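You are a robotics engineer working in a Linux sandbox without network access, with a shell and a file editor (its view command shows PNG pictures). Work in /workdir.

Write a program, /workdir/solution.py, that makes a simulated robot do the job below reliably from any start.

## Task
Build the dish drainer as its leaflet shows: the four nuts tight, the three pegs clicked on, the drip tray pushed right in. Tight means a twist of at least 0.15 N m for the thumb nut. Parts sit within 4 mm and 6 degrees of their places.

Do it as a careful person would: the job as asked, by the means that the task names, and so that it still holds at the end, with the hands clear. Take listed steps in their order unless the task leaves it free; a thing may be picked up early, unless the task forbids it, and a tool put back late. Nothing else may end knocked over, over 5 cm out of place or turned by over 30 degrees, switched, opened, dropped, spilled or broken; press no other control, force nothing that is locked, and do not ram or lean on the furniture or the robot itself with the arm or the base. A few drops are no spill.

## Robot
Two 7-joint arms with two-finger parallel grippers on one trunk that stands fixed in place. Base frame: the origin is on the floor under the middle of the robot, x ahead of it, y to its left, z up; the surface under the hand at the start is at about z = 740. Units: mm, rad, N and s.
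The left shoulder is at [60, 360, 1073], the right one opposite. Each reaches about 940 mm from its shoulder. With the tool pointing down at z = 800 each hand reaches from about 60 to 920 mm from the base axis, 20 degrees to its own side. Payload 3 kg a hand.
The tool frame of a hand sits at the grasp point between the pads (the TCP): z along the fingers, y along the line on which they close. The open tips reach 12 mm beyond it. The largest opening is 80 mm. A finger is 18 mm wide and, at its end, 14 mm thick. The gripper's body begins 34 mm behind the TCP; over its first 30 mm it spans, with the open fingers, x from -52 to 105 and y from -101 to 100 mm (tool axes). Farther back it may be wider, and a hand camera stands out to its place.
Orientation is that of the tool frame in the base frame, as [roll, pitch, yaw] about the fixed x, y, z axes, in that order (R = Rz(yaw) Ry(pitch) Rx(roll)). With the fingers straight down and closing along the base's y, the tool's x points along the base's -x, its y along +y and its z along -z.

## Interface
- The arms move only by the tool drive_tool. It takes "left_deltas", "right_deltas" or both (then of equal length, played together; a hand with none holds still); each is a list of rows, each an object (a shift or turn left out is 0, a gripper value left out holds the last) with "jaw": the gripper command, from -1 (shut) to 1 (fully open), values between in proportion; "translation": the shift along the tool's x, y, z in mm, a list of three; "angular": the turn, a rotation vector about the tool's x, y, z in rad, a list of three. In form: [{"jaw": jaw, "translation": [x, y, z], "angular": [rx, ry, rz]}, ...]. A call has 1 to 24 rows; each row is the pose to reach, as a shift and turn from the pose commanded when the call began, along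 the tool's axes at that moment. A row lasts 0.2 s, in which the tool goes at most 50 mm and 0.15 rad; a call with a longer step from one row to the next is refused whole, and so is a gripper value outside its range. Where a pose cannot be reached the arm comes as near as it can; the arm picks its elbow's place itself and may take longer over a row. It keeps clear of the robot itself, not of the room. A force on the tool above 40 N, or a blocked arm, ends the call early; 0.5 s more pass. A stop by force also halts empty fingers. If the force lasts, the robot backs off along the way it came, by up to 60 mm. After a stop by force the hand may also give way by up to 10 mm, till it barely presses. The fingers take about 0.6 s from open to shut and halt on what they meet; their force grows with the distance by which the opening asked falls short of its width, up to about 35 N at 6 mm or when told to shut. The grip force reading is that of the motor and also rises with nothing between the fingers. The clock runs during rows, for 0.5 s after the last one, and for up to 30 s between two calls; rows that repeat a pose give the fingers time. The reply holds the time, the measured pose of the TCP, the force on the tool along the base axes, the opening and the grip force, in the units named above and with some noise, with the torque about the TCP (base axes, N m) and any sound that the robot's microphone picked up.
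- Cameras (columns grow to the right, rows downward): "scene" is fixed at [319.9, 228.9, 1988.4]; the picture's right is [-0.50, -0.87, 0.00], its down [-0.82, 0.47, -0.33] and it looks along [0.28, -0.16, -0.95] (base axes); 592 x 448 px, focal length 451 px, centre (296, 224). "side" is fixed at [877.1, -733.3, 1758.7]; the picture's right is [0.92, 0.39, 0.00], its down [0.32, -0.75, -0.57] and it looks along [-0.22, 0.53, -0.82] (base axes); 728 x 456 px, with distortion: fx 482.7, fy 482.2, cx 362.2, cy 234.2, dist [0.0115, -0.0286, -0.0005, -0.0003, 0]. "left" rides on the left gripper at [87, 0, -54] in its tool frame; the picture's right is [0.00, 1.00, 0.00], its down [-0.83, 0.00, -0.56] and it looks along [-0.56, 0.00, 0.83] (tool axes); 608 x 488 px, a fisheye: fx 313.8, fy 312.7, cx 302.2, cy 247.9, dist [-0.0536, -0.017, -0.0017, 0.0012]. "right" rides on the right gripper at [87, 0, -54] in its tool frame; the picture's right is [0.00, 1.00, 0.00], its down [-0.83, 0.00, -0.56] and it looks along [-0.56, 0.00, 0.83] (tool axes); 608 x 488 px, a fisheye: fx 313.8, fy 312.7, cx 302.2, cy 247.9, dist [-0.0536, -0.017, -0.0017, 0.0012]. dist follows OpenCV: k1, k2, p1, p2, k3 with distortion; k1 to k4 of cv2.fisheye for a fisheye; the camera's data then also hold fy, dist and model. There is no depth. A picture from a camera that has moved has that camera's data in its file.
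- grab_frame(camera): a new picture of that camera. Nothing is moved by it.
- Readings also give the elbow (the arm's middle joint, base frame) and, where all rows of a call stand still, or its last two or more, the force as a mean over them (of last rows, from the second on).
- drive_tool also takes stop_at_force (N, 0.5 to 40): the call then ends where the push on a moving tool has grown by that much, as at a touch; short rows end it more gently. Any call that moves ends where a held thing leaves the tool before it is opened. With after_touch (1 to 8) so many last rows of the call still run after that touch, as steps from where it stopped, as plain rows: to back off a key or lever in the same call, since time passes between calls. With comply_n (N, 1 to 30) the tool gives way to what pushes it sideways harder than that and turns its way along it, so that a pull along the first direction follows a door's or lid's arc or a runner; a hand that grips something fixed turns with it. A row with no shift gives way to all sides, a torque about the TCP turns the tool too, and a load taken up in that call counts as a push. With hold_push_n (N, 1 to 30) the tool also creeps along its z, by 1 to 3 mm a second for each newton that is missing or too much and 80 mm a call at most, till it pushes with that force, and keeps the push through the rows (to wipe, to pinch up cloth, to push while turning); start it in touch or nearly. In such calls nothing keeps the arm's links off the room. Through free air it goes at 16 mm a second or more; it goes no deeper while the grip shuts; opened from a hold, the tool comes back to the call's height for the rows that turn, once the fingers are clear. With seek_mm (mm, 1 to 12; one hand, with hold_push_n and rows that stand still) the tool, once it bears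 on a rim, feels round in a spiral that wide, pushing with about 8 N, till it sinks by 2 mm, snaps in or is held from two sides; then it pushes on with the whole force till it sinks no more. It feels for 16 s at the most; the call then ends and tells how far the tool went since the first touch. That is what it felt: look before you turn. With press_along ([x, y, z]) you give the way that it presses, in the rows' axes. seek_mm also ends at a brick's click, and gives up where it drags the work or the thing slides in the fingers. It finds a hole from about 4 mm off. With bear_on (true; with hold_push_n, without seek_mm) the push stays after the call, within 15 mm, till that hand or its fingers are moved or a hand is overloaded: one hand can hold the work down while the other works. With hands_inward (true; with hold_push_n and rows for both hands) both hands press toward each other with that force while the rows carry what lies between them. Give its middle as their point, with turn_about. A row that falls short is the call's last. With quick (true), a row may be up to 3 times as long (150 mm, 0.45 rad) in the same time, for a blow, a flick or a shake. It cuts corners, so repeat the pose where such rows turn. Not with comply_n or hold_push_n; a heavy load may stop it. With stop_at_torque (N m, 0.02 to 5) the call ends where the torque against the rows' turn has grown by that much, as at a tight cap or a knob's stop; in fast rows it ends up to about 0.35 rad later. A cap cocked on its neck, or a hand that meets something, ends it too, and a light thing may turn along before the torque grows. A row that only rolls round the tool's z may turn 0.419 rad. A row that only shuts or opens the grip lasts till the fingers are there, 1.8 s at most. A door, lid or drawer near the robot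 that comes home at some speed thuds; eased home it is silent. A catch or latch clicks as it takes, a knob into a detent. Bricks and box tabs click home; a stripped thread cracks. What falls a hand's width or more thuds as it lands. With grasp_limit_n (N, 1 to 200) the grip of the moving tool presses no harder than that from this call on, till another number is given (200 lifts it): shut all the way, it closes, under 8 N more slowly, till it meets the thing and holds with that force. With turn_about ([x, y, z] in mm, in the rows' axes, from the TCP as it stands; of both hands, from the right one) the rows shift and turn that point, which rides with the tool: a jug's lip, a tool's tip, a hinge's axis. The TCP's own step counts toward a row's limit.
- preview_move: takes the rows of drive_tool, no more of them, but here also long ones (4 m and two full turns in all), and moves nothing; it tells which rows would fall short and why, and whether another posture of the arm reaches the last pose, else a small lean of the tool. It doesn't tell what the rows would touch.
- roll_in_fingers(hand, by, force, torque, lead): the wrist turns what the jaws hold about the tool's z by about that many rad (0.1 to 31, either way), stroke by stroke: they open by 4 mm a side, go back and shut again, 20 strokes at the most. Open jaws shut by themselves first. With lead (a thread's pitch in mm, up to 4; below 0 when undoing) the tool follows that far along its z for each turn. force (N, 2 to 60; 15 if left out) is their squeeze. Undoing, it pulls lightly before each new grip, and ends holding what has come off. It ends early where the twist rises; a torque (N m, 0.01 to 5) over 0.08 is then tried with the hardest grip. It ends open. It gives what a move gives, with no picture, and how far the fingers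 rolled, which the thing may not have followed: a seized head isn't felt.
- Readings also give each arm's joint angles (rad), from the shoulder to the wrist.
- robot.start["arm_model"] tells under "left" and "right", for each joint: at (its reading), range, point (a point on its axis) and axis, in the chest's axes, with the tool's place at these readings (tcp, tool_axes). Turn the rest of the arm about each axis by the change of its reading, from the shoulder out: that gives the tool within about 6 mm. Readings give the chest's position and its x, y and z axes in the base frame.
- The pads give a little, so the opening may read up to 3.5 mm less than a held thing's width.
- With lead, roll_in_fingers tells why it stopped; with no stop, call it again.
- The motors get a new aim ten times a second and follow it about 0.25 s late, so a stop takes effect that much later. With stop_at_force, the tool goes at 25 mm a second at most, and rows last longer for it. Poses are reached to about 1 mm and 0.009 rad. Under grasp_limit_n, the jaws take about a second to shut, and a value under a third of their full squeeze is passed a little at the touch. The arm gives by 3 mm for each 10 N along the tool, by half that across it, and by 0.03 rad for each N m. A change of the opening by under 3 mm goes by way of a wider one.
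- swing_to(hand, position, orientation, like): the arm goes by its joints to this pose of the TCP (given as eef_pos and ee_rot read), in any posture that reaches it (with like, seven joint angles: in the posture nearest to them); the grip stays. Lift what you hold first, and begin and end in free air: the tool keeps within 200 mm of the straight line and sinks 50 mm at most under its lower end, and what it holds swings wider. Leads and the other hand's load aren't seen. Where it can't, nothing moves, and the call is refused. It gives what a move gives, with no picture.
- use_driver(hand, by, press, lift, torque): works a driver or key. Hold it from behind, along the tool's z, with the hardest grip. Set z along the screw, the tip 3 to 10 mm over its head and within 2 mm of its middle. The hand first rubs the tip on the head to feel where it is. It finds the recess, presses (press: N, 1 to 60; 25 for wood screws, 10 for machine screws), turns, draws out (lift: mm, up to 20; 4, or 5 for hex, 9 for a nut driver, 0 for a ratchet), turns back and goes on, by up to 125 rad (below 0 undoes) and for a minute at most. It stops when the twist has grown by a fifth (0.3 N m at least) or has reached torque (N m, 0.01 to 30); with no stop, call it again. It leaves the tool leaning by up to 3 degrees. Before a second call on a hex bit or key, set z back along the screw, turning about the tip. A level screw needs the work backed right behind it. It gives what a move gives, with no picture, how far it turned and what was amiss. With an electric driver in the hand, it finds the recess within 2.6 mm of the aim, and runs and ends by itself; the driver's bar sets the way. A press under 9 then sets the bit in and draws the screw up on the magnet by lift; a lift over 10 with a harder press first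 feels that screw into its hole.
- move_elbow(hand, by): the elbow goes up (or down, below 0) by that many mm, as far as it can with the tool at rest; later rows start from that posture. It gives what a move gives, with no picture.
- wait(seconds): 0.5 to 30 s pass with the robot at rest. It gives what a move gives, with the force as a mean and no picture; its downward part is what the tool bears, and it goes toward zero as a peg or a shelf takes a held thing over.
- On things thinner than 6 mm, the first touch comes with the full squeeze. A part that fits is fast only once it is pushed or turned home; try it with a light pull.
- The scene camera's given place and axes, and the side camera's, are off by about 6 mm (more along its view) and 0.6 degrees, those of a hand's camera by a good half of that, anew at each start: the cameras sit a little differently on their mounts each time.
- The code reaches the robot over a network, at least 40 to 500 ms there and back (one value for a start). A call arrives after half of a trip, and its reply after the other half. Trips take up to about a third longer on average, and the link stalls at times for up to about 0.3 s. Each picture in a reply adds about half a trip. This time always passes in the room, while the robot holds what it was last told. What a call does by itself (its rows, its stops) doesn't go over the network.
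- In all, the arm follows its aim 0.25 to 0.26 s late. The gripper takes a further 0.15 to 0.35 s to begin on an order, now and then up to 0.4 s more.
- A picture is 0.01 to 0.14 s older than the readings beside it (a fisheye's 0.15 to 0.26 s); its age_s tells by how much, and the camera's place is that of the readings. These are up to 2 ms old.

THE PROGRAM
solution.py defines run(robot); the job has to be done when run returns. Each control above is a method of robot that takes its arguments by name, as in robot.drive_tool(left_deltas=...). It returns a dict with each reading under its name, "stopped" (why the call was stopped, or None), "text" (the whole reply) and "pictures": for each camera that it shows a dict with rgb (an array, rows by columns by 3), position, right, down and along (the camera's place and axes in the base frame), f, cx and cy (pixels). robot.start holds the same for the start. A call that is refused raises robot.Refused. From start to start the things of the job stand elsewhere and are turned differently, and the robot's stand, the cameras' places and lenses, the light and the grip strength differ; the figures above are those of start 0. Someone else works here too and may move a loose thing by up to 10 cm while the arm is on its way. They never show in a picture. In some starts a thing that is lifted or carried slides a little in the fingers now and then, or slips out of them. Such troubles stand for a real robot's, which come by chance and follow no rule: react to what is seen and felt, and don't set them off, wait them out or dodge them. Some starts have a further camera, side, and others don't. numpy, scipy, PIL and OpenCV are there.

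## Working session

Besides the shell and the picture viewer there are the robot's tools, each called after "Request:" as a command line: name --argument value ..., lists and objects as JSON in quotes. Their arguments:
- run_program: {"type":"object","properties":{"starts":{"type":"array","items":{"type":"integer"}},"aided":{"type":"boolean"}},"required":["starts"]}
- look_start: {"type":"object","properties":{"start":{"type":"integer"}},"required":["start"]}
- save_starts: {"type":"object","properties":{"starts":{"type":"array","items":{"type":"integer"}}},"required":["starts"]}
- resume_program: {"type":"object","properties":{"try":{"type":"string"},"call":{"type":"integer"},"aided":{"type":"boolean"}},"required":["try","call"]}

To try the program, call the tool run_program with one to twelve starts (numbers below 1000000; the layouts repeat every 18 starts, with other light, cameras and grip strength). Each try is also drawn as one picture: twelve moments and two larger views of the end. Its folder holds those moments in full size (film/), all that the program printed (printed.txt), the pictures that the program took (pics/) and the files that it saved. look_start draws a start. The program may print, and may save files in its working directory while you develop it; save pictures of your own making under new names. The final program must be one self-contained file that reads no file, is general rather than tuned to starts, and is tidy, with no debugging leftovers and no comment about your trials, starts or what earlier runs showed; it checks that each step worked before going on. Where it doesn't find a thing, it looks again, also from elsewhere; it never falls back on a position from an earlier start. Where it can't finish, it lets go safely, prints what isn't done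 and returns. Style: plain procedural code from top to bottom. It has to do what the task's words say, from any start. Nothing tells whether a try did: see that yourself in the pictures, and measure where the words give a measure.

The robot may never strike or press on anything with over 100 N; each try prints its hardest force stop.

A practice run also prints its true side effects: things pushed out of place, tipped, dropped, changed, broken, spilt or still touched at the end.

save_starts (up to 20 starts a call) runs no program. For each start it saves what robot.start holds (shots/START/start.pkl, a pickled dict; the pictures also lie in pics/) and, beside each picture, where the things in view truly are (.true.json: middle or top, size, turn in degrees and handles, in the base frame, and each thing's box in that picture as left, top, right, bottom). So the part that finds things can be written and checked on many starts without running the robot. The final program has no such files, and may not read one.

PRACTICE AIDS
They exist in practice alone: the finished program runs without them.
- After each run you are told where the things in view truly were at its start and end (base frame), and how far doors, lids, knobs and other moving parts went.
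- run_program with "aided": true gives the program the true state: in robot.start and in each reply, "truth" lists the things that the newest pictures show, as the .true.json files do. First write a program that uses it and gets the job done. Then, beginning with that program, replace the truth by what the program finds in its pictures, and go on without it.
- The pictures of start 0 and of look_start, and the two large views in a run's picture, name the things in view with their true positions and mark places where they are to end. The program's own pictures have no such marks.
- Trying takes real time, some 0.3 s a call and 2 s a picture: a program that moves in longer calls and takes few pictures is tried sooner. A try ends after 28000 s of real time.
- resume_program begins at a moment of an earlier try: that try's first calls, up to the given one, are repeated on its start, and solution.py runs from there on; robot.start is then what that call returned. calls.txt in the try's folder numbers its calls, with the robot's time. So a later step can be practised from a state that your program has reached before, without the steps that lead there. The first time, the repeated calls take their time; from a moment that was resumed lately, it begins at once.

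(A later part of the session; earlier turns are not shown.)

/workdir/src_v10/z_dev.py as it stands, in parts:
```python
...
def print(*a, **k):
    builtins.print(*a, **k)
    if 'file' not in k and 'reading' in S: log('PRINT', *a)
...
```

Request:
run_program --starts '[1024,1025,1026,1027,1028,1029,1030,1031,1032,1033,1034,1035]' --aided false

```text
start 1024: the program ran to its end; ended at 1682 s after 724 calls; force stops 0; side effects: none; picture: runs/041_start1024/film.png
truly, at the start (base frame, mm): drainer frame middle [665.0, -70.0, 776.0], turned -170.0 degrees; drainer drip tray middle [432.0, 233.0, 760.0], turned -103.0 degrees; square post middle [689.0, -345.0, 831.0], turned -90.0 degrees; square post middle [689.0, -435.0, 831.0], turned -90.0 degrees; square post middle [769.0, -345.0, 831.0], turned -90.0 degrees; square post middle [769.0, -435.0, 831.0], turned -90.0 degrees; upper basket middle [712.0, 330.0, 774.0], turned -89.0 degrees; drainer cutlery cup middle [423.0, -633.0, 790.0], turned 79.0 degrees; thumb nut middle [367.0, -231.0, 749.0], turned 150.0 degrees; thumb nut middle [405.0, -345.0, 757.0], turned -175.0 degrees; thumb nut middle [409.0, -445.0, 757.0], turned -90.0 degrees; thumb nut middle [340.0, -473.0, 749.0], turned 8.0 degrees; glass peg middle [426.0, -182.0, 771.0], turned -159.0 degrees; glass peg middle [515.0, -328.0, 779.0], turned -36.0 degrees; glass peg middle [474.0, -450.0, 779.0], turned 96.0 degrees; parts board middle [589.0, -415.0, 759.0], turned -90.0 degrees
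truly, at the end (base frame, mm): drainer frame middle [601.0, -97.0, 776.0], turned -81.0 degrees; drainer drip tray middle [581.0, -71.0, 752.0], turned -81.0 degrees; square post middle [703.0, -194.0, 853.0], turned 8.0 degrees; square post middle [534.0, -221.0, 853.0], turned -83.0 degrees; square post middle [658.0, 82.0, 853.0], turned 96.0 degrees; square post middle [490.0, 56.0, 853.0], turned -171.0 degrees; upper basket middle [589.0, -71.0, 916.0], turned -81.0 degrees; drainer cutlery cup middle [624.0, -241.0, 807.0], turned 98.0 degrees; thumb nut middle [703.0, -193.0, 935.0], turned 7.0 degrees; thumb nut middle [490.0, 56.0, 935.0], turned 39.0 degrees; thumb nut middle [534.0, -221.0, 935.0], turned 172.0 degrees; thumb nut middle [658.0, 82.0, 935.0], turned -81.0 degrees; glass peg middle [493.0, -86.0, 956.0], turned -152.0 degrees; glass peg middle [505.0, -160.0, 956.0], turned -72.0 degrees; glass peg middle [482.0, -12.0, 956.0], turned 75.0 degrees
A nut is tight at 0.24 N m.
A nut is tight at 0.24 N m.
A nut is tight at 0.24 N m.
A nut is tight at 0.25 N m.
The dish drainer is built.

start 1025: the program ran to its end; ended at 1636 s after 752 calls; force stops 0; side effects: none; picture: runs/041_start1025/film.png
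truly, at the start (base frame, mm): drainer frame middle [629.0, -8.0, 776.0], turned 11.0 degrees; drainer drip tray middle [441.0, 365.0, 760.0], turned -90.0 degrees; square post middle [689.0, -245.0, 831.0], turned -90.0 degrees; square post middle [689.0, -335.0, 831.0], turned -90.0 degrees; square post middle [769.0, -245.0, 831.0], turned -90.0 degrees; square post middle [769.0, -335.0, 831.0], turned -90.0 degrees; upper basket middle [702.0, 404.0, 774.0], turned -93.0 degrees; drainer cutlery cup middle [935.0, -300.0, 790.0], turned 24.0 degrees; thumb nut middle [430.0, -248.0, 757.0], turned 168.0 degrees; thumb nut middle [323.0, -261.0, 749.0], turned -83.0 degrees; thumb nut middle [339.0, -333.0, 749.0], turned 32.0 degrees; thumb nut middle [397.0, -426.0, 757.0], turned -57.0 degrees; glass peg middle [483.0, -214.0, 779.0], turned -177.0 degrees; glass peg middle [455.0, -325.0, 779.0], turned -149.0 degrees; glass peg middle [525.0, -385.0, 779.0], turned -36.0 degrees; parts board middle [582.0, 410.0, 744.0], turned -93.0 degrees
truly, at the end (base frame, mm): drainer frame middle [574.0, 2.0, 776.0], turned -81.0 degrees; drainer drip tray middle [554.0, 26.0, 752.0], turned -81.0 degrees; square post middle [675.0, -95.0, 854.0], turned 8.0 degrees; square post middle [506.0, -121.0, 853.0], turned 9.0 degrees; square post middle [464.0, 155.0, 853.0], turned 7.0 degrees; square post middle [631.0, 181.0, 853.0], turned -82.0 degrees; upper basket middle [561.0, 29.0, 916.0], turned -81.0 degrees; drainer cutlery cup middle [596.0, -142.0, 807.0], turned 99.0 degrees; thumb nut middle [675.0, -95.0, 935.0], turned -137.0 degrees; thumb nut middle [631.0, 181.0, 935.0], turned -155.0 degrees; thumb nut middle [464.0, 155.0, 935.0], turned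 -116.0 degrees; thumb nut middle [506.0, -120.0, 936.0], turned -158.0 degrees; glass peg middle [454.0, 89.0, 956.0], turned 101.0 degrees; glass peg middle [477.0, -59.0, 956.0], turned 54.0 degrees; glass peg middle [465.0, 15.0, 957.0], turned 2.0 degrees
A nut is tight at 0.27 N m.
A nut is tight at 0.24 N m.
A nut is tight at 0.25 N m.
A nut is tight at 0.23 N m.
The dish drainer is built.

start 1026: the program ran to its end; ended at 4877 s after 1561 calls; force stops 0; side effects: none; picture: runs/041_start1026/film.png
truly, at the start (base frame, mm): drainer frame middle [677.0, 50.0, 776.0], turned 3.0 degrees; drainer drip tray middle [568.0, 375.0, 760.0], turned -111.0 degrees; square post middle [839.0, -295.0, 831.0], turned -90.0 degrees; square post middle [839.0, -385.0, 831.0], turned -90.0 degrees; square post middle [919.0, -295.0, 831.0], turned -90.0 degrees; square post middle [919.0, -385.0, 831.0], turned -90.0 degrees; upper basket middle [859.0, 391.0, 774.0], turned -92.0 degrees; drainer cutlery cup middle [637.0, -522.0, 794.0], turned -84.0 degrees; thumb nut middle [612.0, -152.0, 749.0], turned 13.0 degrees; thumb nut middle [489.0, -345.0, 749.0], turned -39.0 degrees; thumb nut middle [559.0, -395.0, 757.0], turned -90.0 degrees; thumb nut middle [550.0, -566.0, 749.0], turned 132.0 degrees; glass peg middle [596.0, -247.0, 779.0], turned -118.0 degrees; glass peg middle [610.0, -368.0, 779.0], turned 28.0 degrees; glass peg middle [639.0, -430.0, 779.0], turned -90.0 degrees; parts board middle [739.0, -365.0, 759.0], turned -90.0 degrees
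truly, at the end (base frame, mm): drainer frame middle [715.0, 3.0, 776.0], turned -58.0 degrees; drainer drip tray middle [660.0, 4.0, 752.0], turned -60.0 degrees; square post middle [554.0, 102.0, 853.0], turned -58.0 degrees; square post middle [846.0, -47.0, 853.0], turned 121.0 degrees; square post middle [701.0, -137.0, 853.0], turned -148.0 degrees; square post middle [699.0, 192.0, 853.0], turned -58.0 degrees; upper basket middle [859.0, 391.0, 774.0], turned -92.0 degrees; drainer cutlery cup middle [790.0, -120.0, 807.0], turned 120.0 degrees; thumb nut middle [525.0, -273.0, 757.0], turned 28.0 degrees; thumb nut middle [489.0, -345.0, 749.0], turned -39.0 degrees; thumb nut middle [559.0, -395.0, 757.0], turned -90.0 degrees; thumb nut middle [550.0, -566.0, 749.0], turned 132.0 degrees; glass peg middle [596.0, -247.0, 779.0], turned -118.0 degrees; glass peg middle [610.0, -368.0, 779.0], turned 28.0 degrees; glass peg middle [639.0, -430.0, 779.0], turned -90.0 degrees
Setback: the post slipped out of the fingers.
Setback: a post is nowhere to be seen.
Setback: a post is nowhere to be seen.
Setback: the fingers met something on their way to the post.
Setback: there is no free way for the right hand.
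Setback: the post cannot be lined up with its place.
Setback: a post is nowhere to be seen.
Setback: the post is out of reach.
Setback: a post is nowhere to be seen.
Setback: a post is nowhere to be seen.
Setback: a post is nowhere to be seen.
Setback: a post is nowhere to be seen.
Setback: the post is out of reach.
Giving up: the same step has gone wrong again and again.
Not done: 1 x post, 1 x basket, 4 x nut, 3 x peg.

start 1027: the program ran to its end; ended at 1446 s after 656 calls; force stops 0; side effects: none; picture: runs/041_start1027/film.png
truly, at the start (base frame, mm): drainer frame middle [579.0, -3.0, 776.0], turned -13.0 degrees; drainer drip tray middle [450.0, 382.0, 760.0], turned -175.0 degrees; square post middle [689.0, -245.0, 831.0], turned -90.0 degrees; square post middle [689.0, -335.0, 831.0], turned -90.0 degrees; square post middle [769.0, -245.0, 831.0], turned -90.0 degrees; square post middle [769.0, -335.0, 831.0], turned -90.0 degrees; upper basket middle [699.0, 413.0, 774.0], turned -89.0 degrees; drainer cutlery cup middle [615.0, -283.0, 798.0], turned 130.0 degrees; thumb nut middle [399.0, -262.0, 757.0], turned 88.0 degrees; thumb nut middle [331.0, -300.0, 749.0], turned 85.0 degrees; thumb nut middle [441.0, -389.0, 757.0], turned -65.0 degrees; thumb nut middle [531.0, -519.0, 749.0], turned 27.0 degrees; glass peg middle [506.0, -245.0, 779.0], turned 178.0 degrees; glass peg middle [516.0, -304.0, 779.0], turned 77.0 degrees; glass peg middle [497.0, -363.0, 779.0], turned 5.0 degrees; parts board middle [589.0, -315.0, 759.0], turned -90.0 degrees
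truly, at the end (base frame, mm): drainer frame middle [520.0, -2.0, 776.0], turned -91.0 degrees; drainer drip tray middle [505.0, 28.0, 752.0], turned -91.0 degrees; square post middle [602.0, -116.0, 853.0], turned -4.0 degrees; square post middle [432.0, -112.0, 853.0], turned -93.0 degrees; square post middle [439.0, 168.0, 853.0], turned -94.0 degrees; square post middle [609.0, 164.0, 853.0], turned -4.0 degrees; upper basket middle [512.0, 27.0, 916.0], turned -91.0 degrees; drainer cutlery cup middle [517.0, -147.0, 807.0], turned -91.0 degrees; thumb nut middle [432.0, -112.0, 935.0], turned 95.0 degrees; thumb nut middle [609.0, 165.0, 935.0], turned 22.0 degrees; thumb nut middle [602.0, -116.0, 935.0], turned -139.0 degrees; thumb nut middle [439.0, 169.0, 935.0], turned -57.0 degrees; glass peg middle [416.0, 29.0, 956.0], turned 117.0 degrees; glass peg middle [418.0, 104.0, 956.0], turned 45.0 degrees; glass peg middle [414.0, -46.0, 956.0], turned 6.0 degrees
A nut is tight at 0.23 N m.
A nut is tight at 0.25 N m.
A nut is tight at 0.25 N m.
A nut is tight at 0.25 N m.
The dish drainer is built.

start 1028: the program ran to its end; ended at 1951 s after 816 calls; force stops 0; side effects: none; picture: runs/041_start1028/film.png
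truly, at the start (base frame, mm): drainer frame middle [686.0, -27.0, 776.0], turned 18.0 degrees; drainer drip tray middle [613.0, 280.0, 760.0], turned 4.0 degrees; square post middle [839.0, -295.0, 831.0], turned -90.0 degrees; square post middle [839.0, -385.0, 831.0], turned -90.0 degrees; square post middle [919.0, -295.0, 831.0], turned -90.0 degrees; square post middle [919.0, -385.0, 831.0], turned -90.0 degrees; upper basket middle [858.0, 381.0, 774.0], turned -87.0 degrees; drainer cutlery cup middle [937.0, -462.0, 798.0], turned 73.0 degrees; thumb nut middle [607.0, -213.0, 749.0], turned -100.0 degrees; thumb nut middle [486.0, -351.0, 749.0], turned -83.0 degrees; thumb nut middle [568.0, -376.0, 757.0], turned -104.0 degrees; thumb nut middle [528.0, -447.0, 757.0], turned 28.0 degrees; glass peg middle [688.0, -271.0, 779.0], turned -52.0 degrees; glass peg middle [658.0, -342.0, 779.0], turned -132.0 degrees; glass peg middle [688.0, -436.0, 779.0], turned 171.0 degrees; parts board middle [739.0, -365.0, 759.0], turned -90.0 degrees
truly, at the end (base frame, mm): drainer frame middle [671.0, -70.0, 776.0], turned -90.0 degrees; drainer drip tray middle [656.0, -42.0, 752.0], turned -90.0 degrees; square post middle [756.0, -182.0, 853.0], turned 177.0 degrees; square post middle [586.0, -182.0, 853.0], turned 89.0 degrees; square post middle [586.0, 99.0, 853.0], turned -92.0 degrees; square post middle [756.0, 98.0, 853.0], turned -2.0 degrees; upper basket middle [663.0, -41.0, 916.0], turned -90.0 degrees; drainer cutlery cup middle [672.0, -214.0, 807.0], turned 91.0 degrees; thumb nut middle [586.0, 99.0, 935.0], turned 62.0 degrees; thumb nut middle [586.0, -182.0, 935.0], turned -69.0 degrees; thumb nut middle [756.0, 98.0, 935.0], turned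 75.0 degrees; thumb nut middle [756.0, -182.0, 935.0], turned -115.0 degrees; glass peg middle [567.0, 34.0, 956.0], turned -53.0 degrees; glass peg middle [566.0, -116.0, 956.0], turned -146.0 degrees; glass peg middle [566.0, -41.0, 956.0], turned 140.0 degrees
A nut is tight at 0.24 N m.
A nut is tight at 0.24 N m.
A nut is tight at 0.26 N m.
A nut is tight at 0.26 N m.
The dish drainer is built.

start 1029: the program ran to its end; ended at 1670 s after 726 calls; force stops 0; side effects: none; picture: runs/041_start1029/film.png
truly, at the start (base frame, mm): drainer frame middle [578.0, -35.0, 776.0], turned 26.0 degrees; drainer drip tray middle [454.0, 377.0, 760.0], turned -85.0 degrees; square post middle [689.0, -295.0, 831.0], turned -90.0 degrees; square post middle [689.0, -385.0, 831.0], turned -90.0 degrees; square post middle [769.0, -295.0, 831.0], turned -90.0 degrees; square post middle [769.0, -385.0, 831.0], turned -90.0 degrees; upper basket middle [694.0, 397.0, 774.0], turned -85.0 degrees; drainer cutlery cup middle [669.0, -464.0, 798.0], turned -3.0 degrees; thumb nut middle [377.0, -276.0, 757.0], turned 175.0 degrees; thumb nut middle [389.0, -329.0, 757.0], turned -32.0 degrees; thumb nut middle [317.0, -305.0, 749.0], turned -75.0 degrees; thumb nut middle [393.0, -398.0, 757.0], turned 98.0 degrees; glass peg middle [504.0, -253.0, 779.0], turned -75.0 degrees; glass peg middle [489.0, -360.0, 779.0], turned -90.0 degrees; glass peg middle [513.0, -422.0, 779.0], turned -117.0 degrees; parts board middle [589.0, -365.0, 759.0], turned -90.0 degrees
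truly, at the end (base frame, mm): drainer frame middle [577.0, -26.0, 776.0], turned -72.0 degrees; drainer drip tray middle [555.0, -5.0, 752.0], turned -72.0 degrees; square post middle [531.0, -159.0, 854.0], turned -74.0 degrees; square post middle [693.0, -107.0, 853.0], turned 17.0 degrees; square post middle [444.0, 108.0, 853.0], turned 17.0 degrees; square post middle [606.0, 160.0, 854.0], turned 108.0 degrees; upper basket middle [562.0, -2.0, 916.0], turned -72.0 degrees; drainer cutlery cup middle [623.0, -164.0, 807.0], turned -72.0 degrees; thumb nut middle [531.0, -158.0, 935.0], turned -45.0 degrees; thumb nut middle [694.0, -107.0, 935.0], turned -98.0 degrees; thumb nut middle [606.0, 159.0, 935.0], turned -119.0 degrees; thumb nut middle [444.0, 108.0, 935.0], turned -178.0 degrees; glass peg middle [493.0, -103.0, 956.0], turned -72.0 degrees; glass peg middle [446.0, 39.0, 956.0], turned -162.0 degrees; glass peg middle [470.0, -32.0, 957.0], turned -129.0 degrees
A nut is tight at 0.25 N m.
A nut is tight at 0.24 N m.
A nut is tight at 0.24 N m.
A nut is tight at 0.25 N m.
Setback: the right hand did not get to its place.
The dish drainer is built.

start 1030: the program ran to its end; ended at 1803 s after 877 calls; force stops 0; side effects: none; picture: runs/041_start1030/film.png
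truly, at the start (base frame, mm): drainer frame middle [600.0, -7.0, 776.0], turned -29.0 degrees; drainer drip tray middle [411.0, 355.0, 760.0], turned 79.0 degrees; square post middle [689.0, -295.0, 831.0], turned -90.0 degrees; square post middle [689.0, -385.0, 831.0], turned -90.0 degrees; square post middle [769.0, -295.0, 831.0], turned -90.0 degrees; square post middle [769.0, -385.0, 831.0], turned -90.0 degrees; upper basket middle [690.0, 375.0, 774.0], turned -92.0 degrees; drainer cutlery cup middle [889.0, -438.0, 790.0], turned 136.0 degrees; thumb nut middle [344.0, -202.0, 749.0], turned 85.0 degrees; thumb nut middle [352.0, -311.0, 755.0], turned 36.0 degrees; thumb nut middle [374.0, -540.0, 749.0], turned -11.0 degrees; thumb nut middle [428.0, -490.0, 757.0], turned -101.0 degrees; glass peg middle [545.0, -293.0, 779.0], turned 2.0 degrees; glass peg middle [489.0, -360.0, 779.0], turned -90.0 degrees; glass peg middle [460.0, -401.0, 779.0], turned 155.0 degrees; parts board middle [589.0, -365.0, 759.0], turned -90.0 degrees
truly, at the end (base frame, mm): drainer frame middle [569.0, -42.0, 776.0], turned -90.0 degrees; drainer drip tray middle [554.0, -13.0, 752.0], turned -90.0 degrees; square post middle [653.0, -154.0, 853.0], turned -2.0 degrees; square post middle [483.0, -153.0, 853.0], turned -2.0 degrees; square post middle [485.0, 127.0, 853.0], turned -2.0 degrees; square post middle [655.0, 126.0, 853.0], turned 87.0 degrees; upper basket middle [561.0, -13.0, 916.0], turned -90.0 degrees; drainer cutlery cup middle [570.0, -186.0, 807.0], turned 89.0 degrees; thumb nut middle [655.0, 126.0, 935.0], turned 14.0 degrees; thumb nut middle [654.0, -154.0, 935.0], turned 139.0 degrees; thumb nut middle [483.0, -153.0, 935.0], turned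 94.0 degrees; thumb nut middle [485.0, 126.0, 935.0], turned -165.0 degrees; glass peg middle [464.0, -13.0, 956.0], turned -87.0 degrees; glass peg middle [463.0, -88.0, 956.0], turned -61.0 degrees; glass peg middle [464.0, 62.0, 956.0], turned -134.0 degrees
A nut is tight at 0.25 N m.
A nut is tight at 0.25 N m.
Setback: the nut is no longer where it was seen.
A nut is tight at 0.26 N m.
A nut is tight at 0.23 N m.
The dish drainer is built.

start 1031: the program ran to its end; ended at 1831 s after 859 calls; force stops 0; side effects: none; picture: runs/041_start1031/film.png
truly, at the start (base frame, mm): drainer frame middle [730.0, -44.0, 776.0], turned 19.0 degrees; drainer drip tray middle [389.0, 384.0, 760.0], turned 68.0 degrees; square post middle [627.0, -309.0, 831.0], turned -91.0 degrees; square post middle [625.0, -399.0, 831.0], turned -91.0 degrees; square post middle [707.0, -311.0, 831.0], turned -91.0 degrees; square post middle [705.0, -401.0, 831.0], turned -91.0 degrees; upper basket middle [645.0, 355.0, 774.0], turned -93.0 degrees; drainer cutlery cup middle [846.0, -327.0, 790.0], turned 127.0 degrees; thumb nut middle [357.0, -127.0, 749.0], turned -100.0 degrees; thumb nut middle [304.0, -345.0, 757.0], turned 88.0 degrees; thumb nut middle [287.0, -390.0, 754.0], turned 158.0 degrees; thumb nut middle [375.0, -468.0, 757.0], turned -47.0 degrees; glass peg middle [459.0, -323.0, 779.0], turned -74.0 degrees; glass peg middle [462.0, -385.0, 779.0], turned 104.0 degrees; glass peg middle [466.0, -461.0, 779.0], turned -171.0 degrees; parts board middle [525.0, -377.0, 759.0], turned -91.0 degrees
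truly, at the end (base frame, mm): drainer frame middle [565.0, -71.0, 776.0], turned -89.0 degrees; drainer drip tray middle [550.0, -43.0, 752.0], turned -89.0 degrees; square post middle [482.0, -183.0, 853.0], turned -2.0 degrees; square post middle [651.0, -181.0, 853.0], turned -90.0 degrees; square post middle [478.0, 97.0, 853.0], turned -92.0 degrees; square post middle [648.0, 98.0, 853.0], turned 0.0 degrees; upper basket middle [557.0, -42.0, 916.0], turned -89.0 degrees; drainer cutlery cup middle [567.0, -215.0, 807.0], turned 91.0 degrees; thumb nut middle [478.0, 97.0, 935.0], turned -135.0 degrees; thumb nut middle [482.0, -183.0, 935.0], turned 80.0 degrees; thumb nut middle [651.0, -181.0, 935.0], turned -79.0 degrees; thumb nut middle [648.0, 98.0, 935.0], turned -142.0 degrees; glass peg middle [461.0, -119.0, 956.0], turned -73.0 degrees; glass peg middle [459.0, 31.0, 957.0], turned 74.0 degrees; glass peg middle [460.0, -44.0, 956.0], turned 174.0 degrees
A nut is tight at 0.24 N m.
A nut is tight at 0.23 N m.
A nut is tight at 0.26 N m.
A nut is tight at 0.23 N m.
The dish drainer is built.

start 1032: the program ran to its end; ended at 1707 s after 763 calls; force stops 0; side effects: none; picture: runs/041_start1032/film.png
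truly, at the start (base frame, mm): drainer frame middle [538.0, 65.0, 776.0], turned 27.0 degrees; drainer drip tray middle [414.0, 433.0, 760.0], turned -173.0 degrees; square post middle [689.0, -245.0, 831.0], turned -90.0 degrees; square post middle [689.0, -335.0, 831.0], turned -90.0 degrees; square post middle [769.0, -245.0, 831.0], turned -90.0 degrees; square post middle [769.0, -335.0, 831.0], turned -90.0 degrees; upper basket middle [690.0, 434.0, 774.0], turned -95.0 degrees; drainer cutlery cup middle [682.0, -427.0, 798.0], turned -66.0 degrees; thumb nut middle [361.0, -151.0, 749.0], turned -107.0 degrees; thumb nut middle [409.0, -290.0, 757.0], turned -90.0 degrees; thumb nut middle [340.0, -313.0, 749.0], turned -62.0 degrees; thumb nut middle [368.0, -405.0, 757.0], turned -124.0 degrees; glass peg middle [509.0, -144.0, 771.0], turned -83.0 degrees; glass peg middle [475.0, -280.0, 779.0], turned -100.0 degrees; glass peg middle [482.0, -400.0, 779.0], turned -12.0 degrees; parts board middle [589.0, -315.0, 759.0], turned -90.0 degrees
truly, at the end (base frame, mm): drainer frame middle [568.0, -14.0, 776.0], turned -99.0 degrees; drainer drip tray middle [558.0, 17.0, 752.0], turned -99.0 degrees; square post middle [634.0, -138.0, 853.0], turned -11.0 degrees; square post middle [466.0, -111.0, 853.0], turned -100.0 degrees; square post middle [679.0, 138.0, 853.0], turned -101.0 degrees; square post middle [511.0, 165.0, 853.0], turned 168.0 degrees; upper basket middle [565.0, 16.0, 916.0], turned -99.0 degrees; drainer cutlery cup middle [545.0, -156.0, 807.0], turned 80.0 degrees; thumb nut middle [466.0, -111.0, 935.0], turned -59.0 degrees; thumb nut middle [511.0, 165.0, 935.0], turned 135.0 degrees; thumb nut middle [679.0, 138.0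, 935.0], turned -138.0 degrees; thumb nut middle [634.0, -138.0, 935.0], turned 101.0 degrees; glass peg middle [481.0, 106.0, 956.0], turned -118.0 degrees; glass peg middle [457.0, -42.0, 956.0], turned -142.0 degrees; glass peg middle [469.0, 32.0, 957.0], turned -82.0 degrees
A nut is tight at 0.25 N m.
A nut is tight at 0.24 N m.
A nut is tight at 0.27 N m.
A nut is tight at 0.27 N m.
The dish drainer is built.

start 1033: the program ran to its end; ended at 1644 s after 803 calls; force stops 0; side effects: none; picture: runs/041_start1033/film.png
truly, at the start (base frame, mm): drainer frame middle [480.0, 21.0, 776.0], turned 172.0 degrees; drainer drip tray middle [398.0, 505.0, 760.0], turned -15.0 degrees; square post middle [639.0, -195.0, 831.0], turned -90.0 degrees; square post middle [639.0, -285.0, 831.0], turned -90.0 degrees; square post middle [719.0, -195.0, 831.0], turned -90.0 degrees; square post middle [719.0, -285.0, 831.0], turned -90.0 degrees; upper basket middle [662.0, 467.0, 774.0], turned -90.0 degrees; drainer cutlery cup middle [851.0, -31.0, 790.0], turned -1.0 degrees; thumb nut middle [299.0, -148.0, 754.0], turned 168.0 degrees; thumb nut middle [284.0, -253.0, 749.0], turned -36.0 degrees; thumb nut middle [289.0, -314.0, 749.0], turned -136.0 degrees; thumb nut middle [295.0, -427.0, 749.0], turned -7.0 degrees; glass peg middle [473.0, -202.0, 779.0], turned -88.0 degrees; glass peg middle [471.0, -260.0, 779.0], turned -94.0 degrees; glass peg middle [375.0, -354.0, 779.0], turned -117.0 degrees; parts board middle [539.0, -265.0, 759.0], turned -90.0 degrees
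truly, at the end (base frame, mm): drainer frame middle [571.0, 28.0, 776.0], turned -90.0 degrees; drainer drip tray middle [555.0, 57.0, 752.0], turned -90.0 degrees; square post middle [655.0, -84.0, 853.0], turned -3.0 degrees; square post middle [485.0, -83.0, 853.0], turned -3.0 degrees; square post middle [656.0, 196.0, 853.0], turned -90.0 degrees; square post middle [487.0, 197.0, 853.0], turned 177.0 degrees; upper basket middle [562.0, 56.0, 916.0], turned -90.0 degrees; drainer cutlery cup middle [570.0, -118.0, 807.0], turned -90.0 degrees; thumb nut middle [656.0, 196.0, 935.0], turned -66.0 degrees; thumb nut middle [486.0, -83.0, 935.0], turned -31.0 degrees; thumb nut middle [487.0, 197.0, 935.0], turned 82.0 degrees; thumb nut middle [655.0, -84.0, 935.0], turned 49.0 degrees; glass peg middle [465.0, 132.0, 956.0], turned -148.0 degrees; glass peg middle [465.0, 57.0, 956.0], turned -107.0 degrees; glass peg middle [464.0, -18.0, 956.0], turned -88.0 degrees
A nut is tight at 0.26 N m.
A nut is tight at 0.24 N m.
A nut is tight at 0.25 N m.
A nut is tight at 0.27 N m.
The dish drainer is built.

start 1034: the program ran to its end; ended at 1702 s after 689 calls; force stops 0; side effects: none; picture: runs/041_start1034/film.png
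truly, at the start (base frame, mm): drainer frame middle [690.0, 51.0, 776.0], turned -5.0 degrees; drainer drip tray middle [479.0, 441.0, 760.0], turned -97.0 degrees; square post middle [739.0, -295.0, 831.0], turned -90.0 degrees; square post middle [739.0, -385.0, 831.0], turned -90.0 degrees; square post middle [819.0, -295.0, 831.0], turned -90.0 degrees; square post middle [819.0, -385.0, 831.0], turned -90.0 degrees; upper basket middle [759.0, 365.0, 774.0], turned -90.0 degrees; drainer cutlery cup middle [792.0, -131.0, 790.0], turned 55.0 degrees; thumb nut middle [393.0, -202.0, 749.0], turned -26.0 degrees; thumb nut middle [392.0, -361.0, 749.0], turned 139.0 degrees; thumb nut middle [449.0, -400.0, 757.0], turned -57.0 degrees; thumb nut middle [430.0, -542.0, 749.0], turned -6.0 degrees; glass peg middle [515.0, -296.0, 779.0], turned 167.0 degrees; glass peg middle [524.0, -340.0, 779.0], turned 140.0 degrees; glass peg middle [508.0, -408.0, 779.0], turned -27.0 degrees; parts board middle [639.0, -365.0, 759.0], turned -90.0 degrees
truly, at the end (base frame, mm): drainer frame middle [570.0, -29.0, 776.0], turned -89.0 degrees; drainer drip tray middle [555.0, -1.0, 752.0], turned -89.0 degrees; square post middle [656.0, -140.0, 853.0], turned -2.0 degrees; square post middle [486.0, -141.0, 853.0], turned -2.0 degrees; square post middle [654.0, 140.0, 853.0], turned -92.0 degrees; square post middle [484.0, 138.0, 853.0], turned 180.0 degrees; upper basket middle [562.0, 0.0, 916.0], turned -89.0 degrees; drainer cutlery cup middle [572.0, -175.0, 807.0], turned -89.0 degrees; thumb nut middle [656.0, -140.0, 935.0], turned -108.0 degrees; thumb nut middle [486.0, -140.0, 935.0], turned -17.0 degrees; thumb nut middle [654.0, 140.0, 935.0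], turned 42.0 degrees; thumb nut middle [484.0, 138.0, 935.0], turned -49.0 degrees; glass peg middle [464.0, 73.0, 956.0], turned 62.0 degrees; glass peg middle [465.0, -2.0, 956.0], turned 170.0 degrees; glass peg middle [466.0, -77.0, 956.0], turned -26.0 degrees
A nut is tight at 0.25 N m.
A nut is tight at 0.24 N m.
A nut is tight at 0.23 N m.
A nut is tight at 0.25 N m.
The dish drainer is built.

start 1035: the simulator could not run this start; take another
```

```bash
cd /workdir; cmp solution.py runs/041_start1034/solution.py && echo same; grep -n -i "open(\|truth\|pickle\|\.load(\|imwrite\|\.save(\|start [0-9]\|debug\|trial run\|TODO" solution.py | head; grep -n "^import\|^from" solution.py; ls runs/041_start1026 runs/041_start1026/film; grep -n -i "stop\|slip\|left the" runs/041_start1026/calls.txt | cut -c1-170 | head -5
```

```text
same
7:from itertools import combinations, islice, product
9:import cv2
10:import numpy as np
11:from scipy.spatial import ConvexHull
12:from scipy.spatial.distance import cdist
13:from scipy.spatial.transform import Rotation
runs/041_start1026:
calls.txt
film
film.png
pics
printed.txt
solution.py

runs/041_start1026/film:
00_0s.png
01_82s.png
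02_217s.png
03_443s.png
04_878s.png
05_1221s.png
06_1695s.png
07_2313s.png
08_3156s.png
09_3703s.png
10_4332s.png
11_4877s.png
```

View /workdir/runs/041_start1026/film.png

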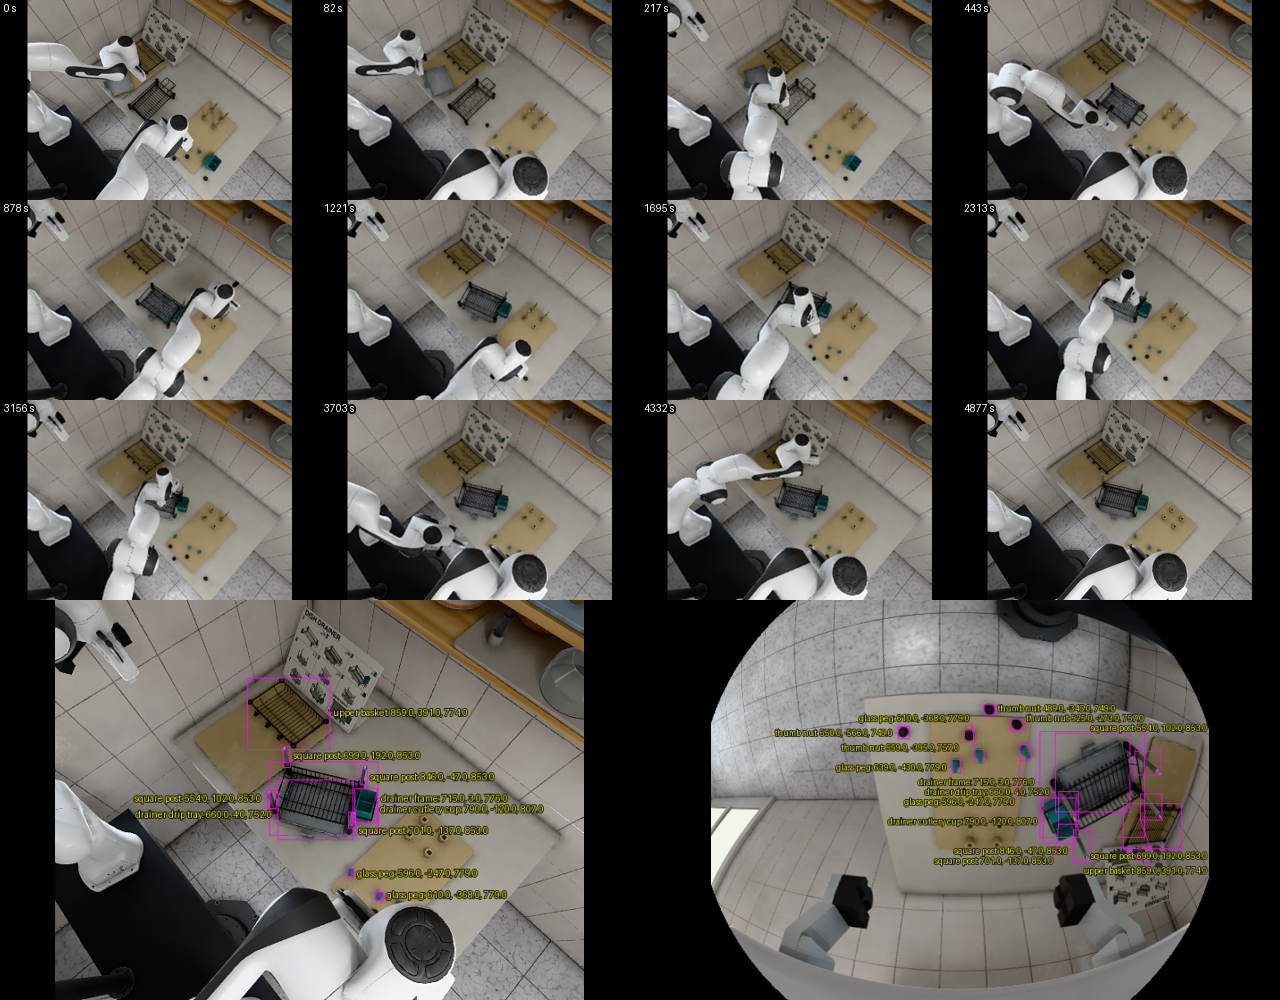

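View /workdir/runs/041_start1034/film.png

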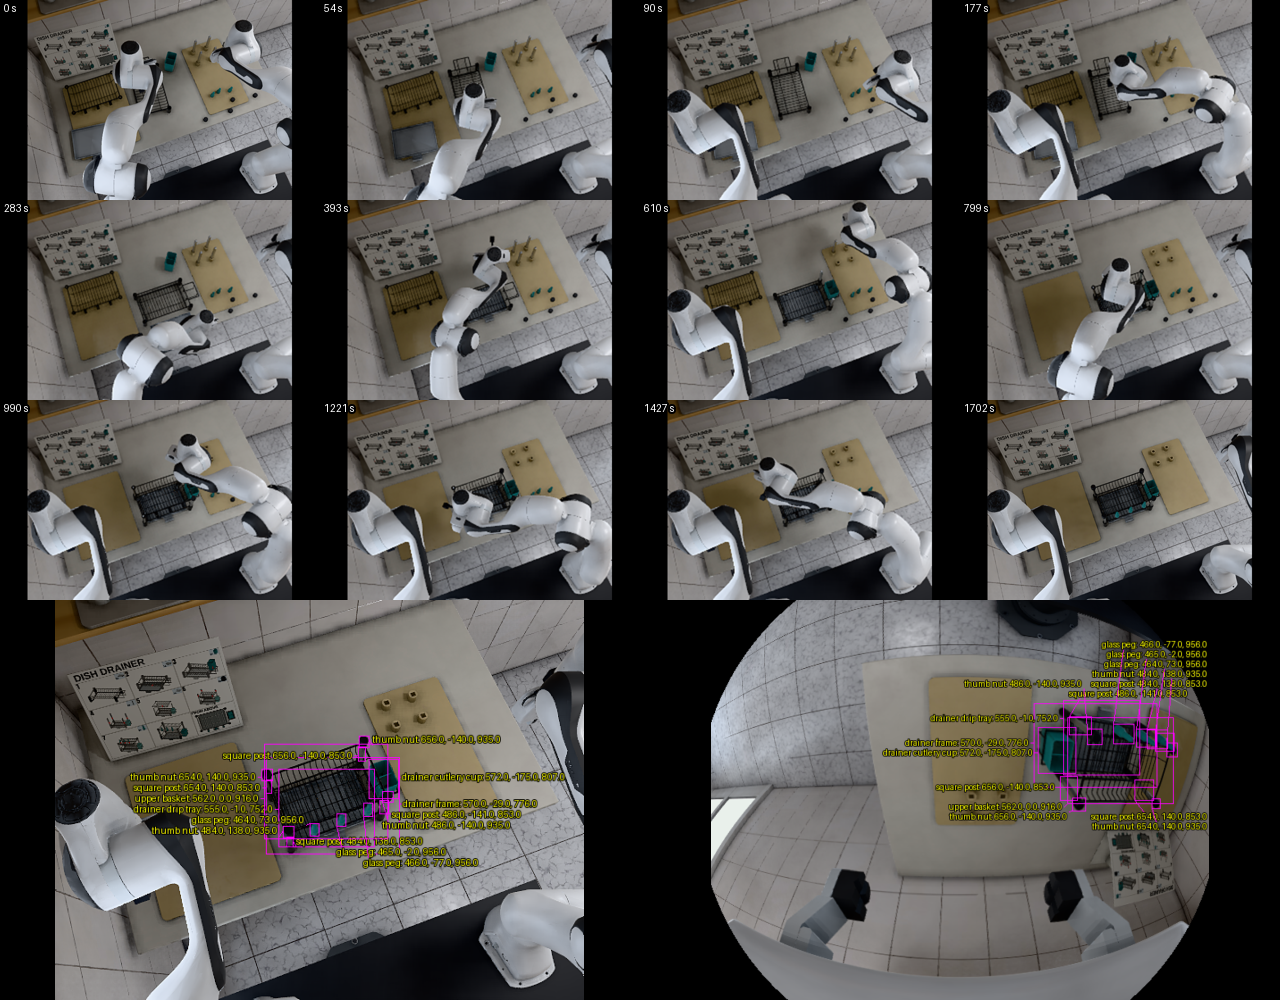

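```bash
cd /workdir; python3 - <<'E'
import numpy as np
# frame x,y,yaw; tray x,y,yaw; basket; cup; nuts; pegs  (true end places of run 041)
D={1024:((601,-97,-81),(581,-71,-81),(589,-71),(624,-241),[(703,-193),(490,56),(534,-221),(658,82)],[(493,-86),(505,-160),(482,-12)]),
1025:((574,2,-81),(554,26,-81),(561,29),(596,-142),[(675,-95),(631,181),(464,155),(506,-120)],[(454,89),(477,-59),(465,15)]),
1026:((715,3,-58),(660,4,-60),None,(790,-120),[],[]),
1027:((520,-2,-91),(505,28,-91),(512,27),(517,-147),[(432,-112),(609,165),(602,-116),(439,169)],[(416,29),(418,104),(414,-46)]),
1028:((671,-70,-90),(656,-42,-90),(663,-41),(672,-214),[(586,99),(586,-182),(756,98),(756,-182)],[(567,34),(566,-116),(566,-41)]),
1029:((577,-26,-72),(555,-5,-72),(562,-2),(623,-164),[(531,-158),(694,-107),(606,159),(444,108)],[(493,-103),(446,39),(470,-32)]),
1030:((569,-42,-90),(554,-13,-90),(561,-13),(570,-186),[(655,126),(654,-154),(483,-153),(485,126)],[(464,-13),(463,-88),(464,62)]),
1031:((565,-71,-89),(550,-43,-89),(557,-42),(567,-215),[(478,97),(482,-183),(651,-181),(648,98)],[(461,-119),(459,31),(460,-44)]),
1032:((568,-14,-99),(558,17,-99),(565,16),(545,-156),[(466,-111),(511,165),(679,138),(634,-138)],[(481,106),(457,-42),(469,32)]),
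1033:((571,28,-90),(555,57,-90),(562,56),(570,-118),[(656,196),(486,-83),(487,197),(655,-84)],[(465,132),(465,57),(464,-18)]),
1034:((570,-29,-89),(555,-1,-89),(562,0),(572,-175),[(656,-140),(486,-140),(654,140),(484,138)],[(464,73),(465,-2),(466,-77)])}
for s,(f,t,b,c,n,p) in D.items():
    a=np.radians(f[2]); R=np.array([[np.cos(a),np.sin(a)],[-np.sin(a),np.cos(a)]])
    L=lambda q:tuple(int(v) for v in np.round(R@(np.array(q[:2])-f[:2])+[28.5,0]))
    print(s,'tray',L(t),'basket',b and L(b),'cup',L(c),'nuts',sorted(map(L,n)),'pegs',sorted(map(L,p)))
E
```

```text
1024 tray (0, -16) basket (1, -8) cup (174, 0) nuts [(-140, -86), (-139, 84), (139, 86), (140, -86)] pegs [(-74, -104), (1, -105), (76, -105)]
1025 tray (2, -16) basket (0, -9) cup (174, -1) nuts [(-140, -85), (-139, 84), (138, -86), (140, 85)] pegs [(-76, -105), (-1, -106), (74, -105)]
1026 tray (-1, -46) basket None cup (173, -2) nuts [] pegs []
1027 tray (-1, -16) basket (0, -9) cup (174, 0) nuts [(-141, -84), (-140, 86), (140, -86), (141, 84)] pegs [(-76, -104), (-1, -105), (74, -105)]
1028 tray (0, -15) basket (0, -8) cup (172, 1) nuts [(-140, -85), (-140, 85), (140, -85), (140, 85)] pegs [(-76, -104), (-1, -105), (74, -105)]
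1029 tray (2, -14) basket (1, -7) cup (174, 1) nuts [(-140, -85), (-138, 85), (140, -85), (142, 86)] pegs [(-74, -105), (1, -104), (76, -104)]
1030 tray (0, -15) basket (0, -8) cup (172, 1) nuts [(-140, -84), (-140, 86), (140, -86), (140, 85)] pegs [(-76, -105), (-1, -105), (74, -106)]
1031 tray (0, -15) basket (-1, -7) cup (173, -1) nuts [(-141, -84), (-139, 86), (139, -85), (140, 84)] pegs [(-75, -104), (0, -105), (75, -105)]
1032 tray (-1, -15) basket (-1, -8) cup (172, -1) nuts [(-139, -84), (-139, 86), (140, -86), (141, 85)] pegs [(-76, -105), (-1, -105), (74, -105)]
1033 tray (0, -16) basket (0, -9) cup (174, -1) nuts [(-140, -84), (-140, 85), (140, -85), (140, 84)] pegs [(-76, -106), (-1, -106), (74, -107)]
1034 tray (0, -15) basket (-1, -7) cup (175, -1) nuts [(-140, -83), (-139, 87), (138, -86), (141, 84)] pegs [(-75, -104), (0, -105), (75, -105)]
```

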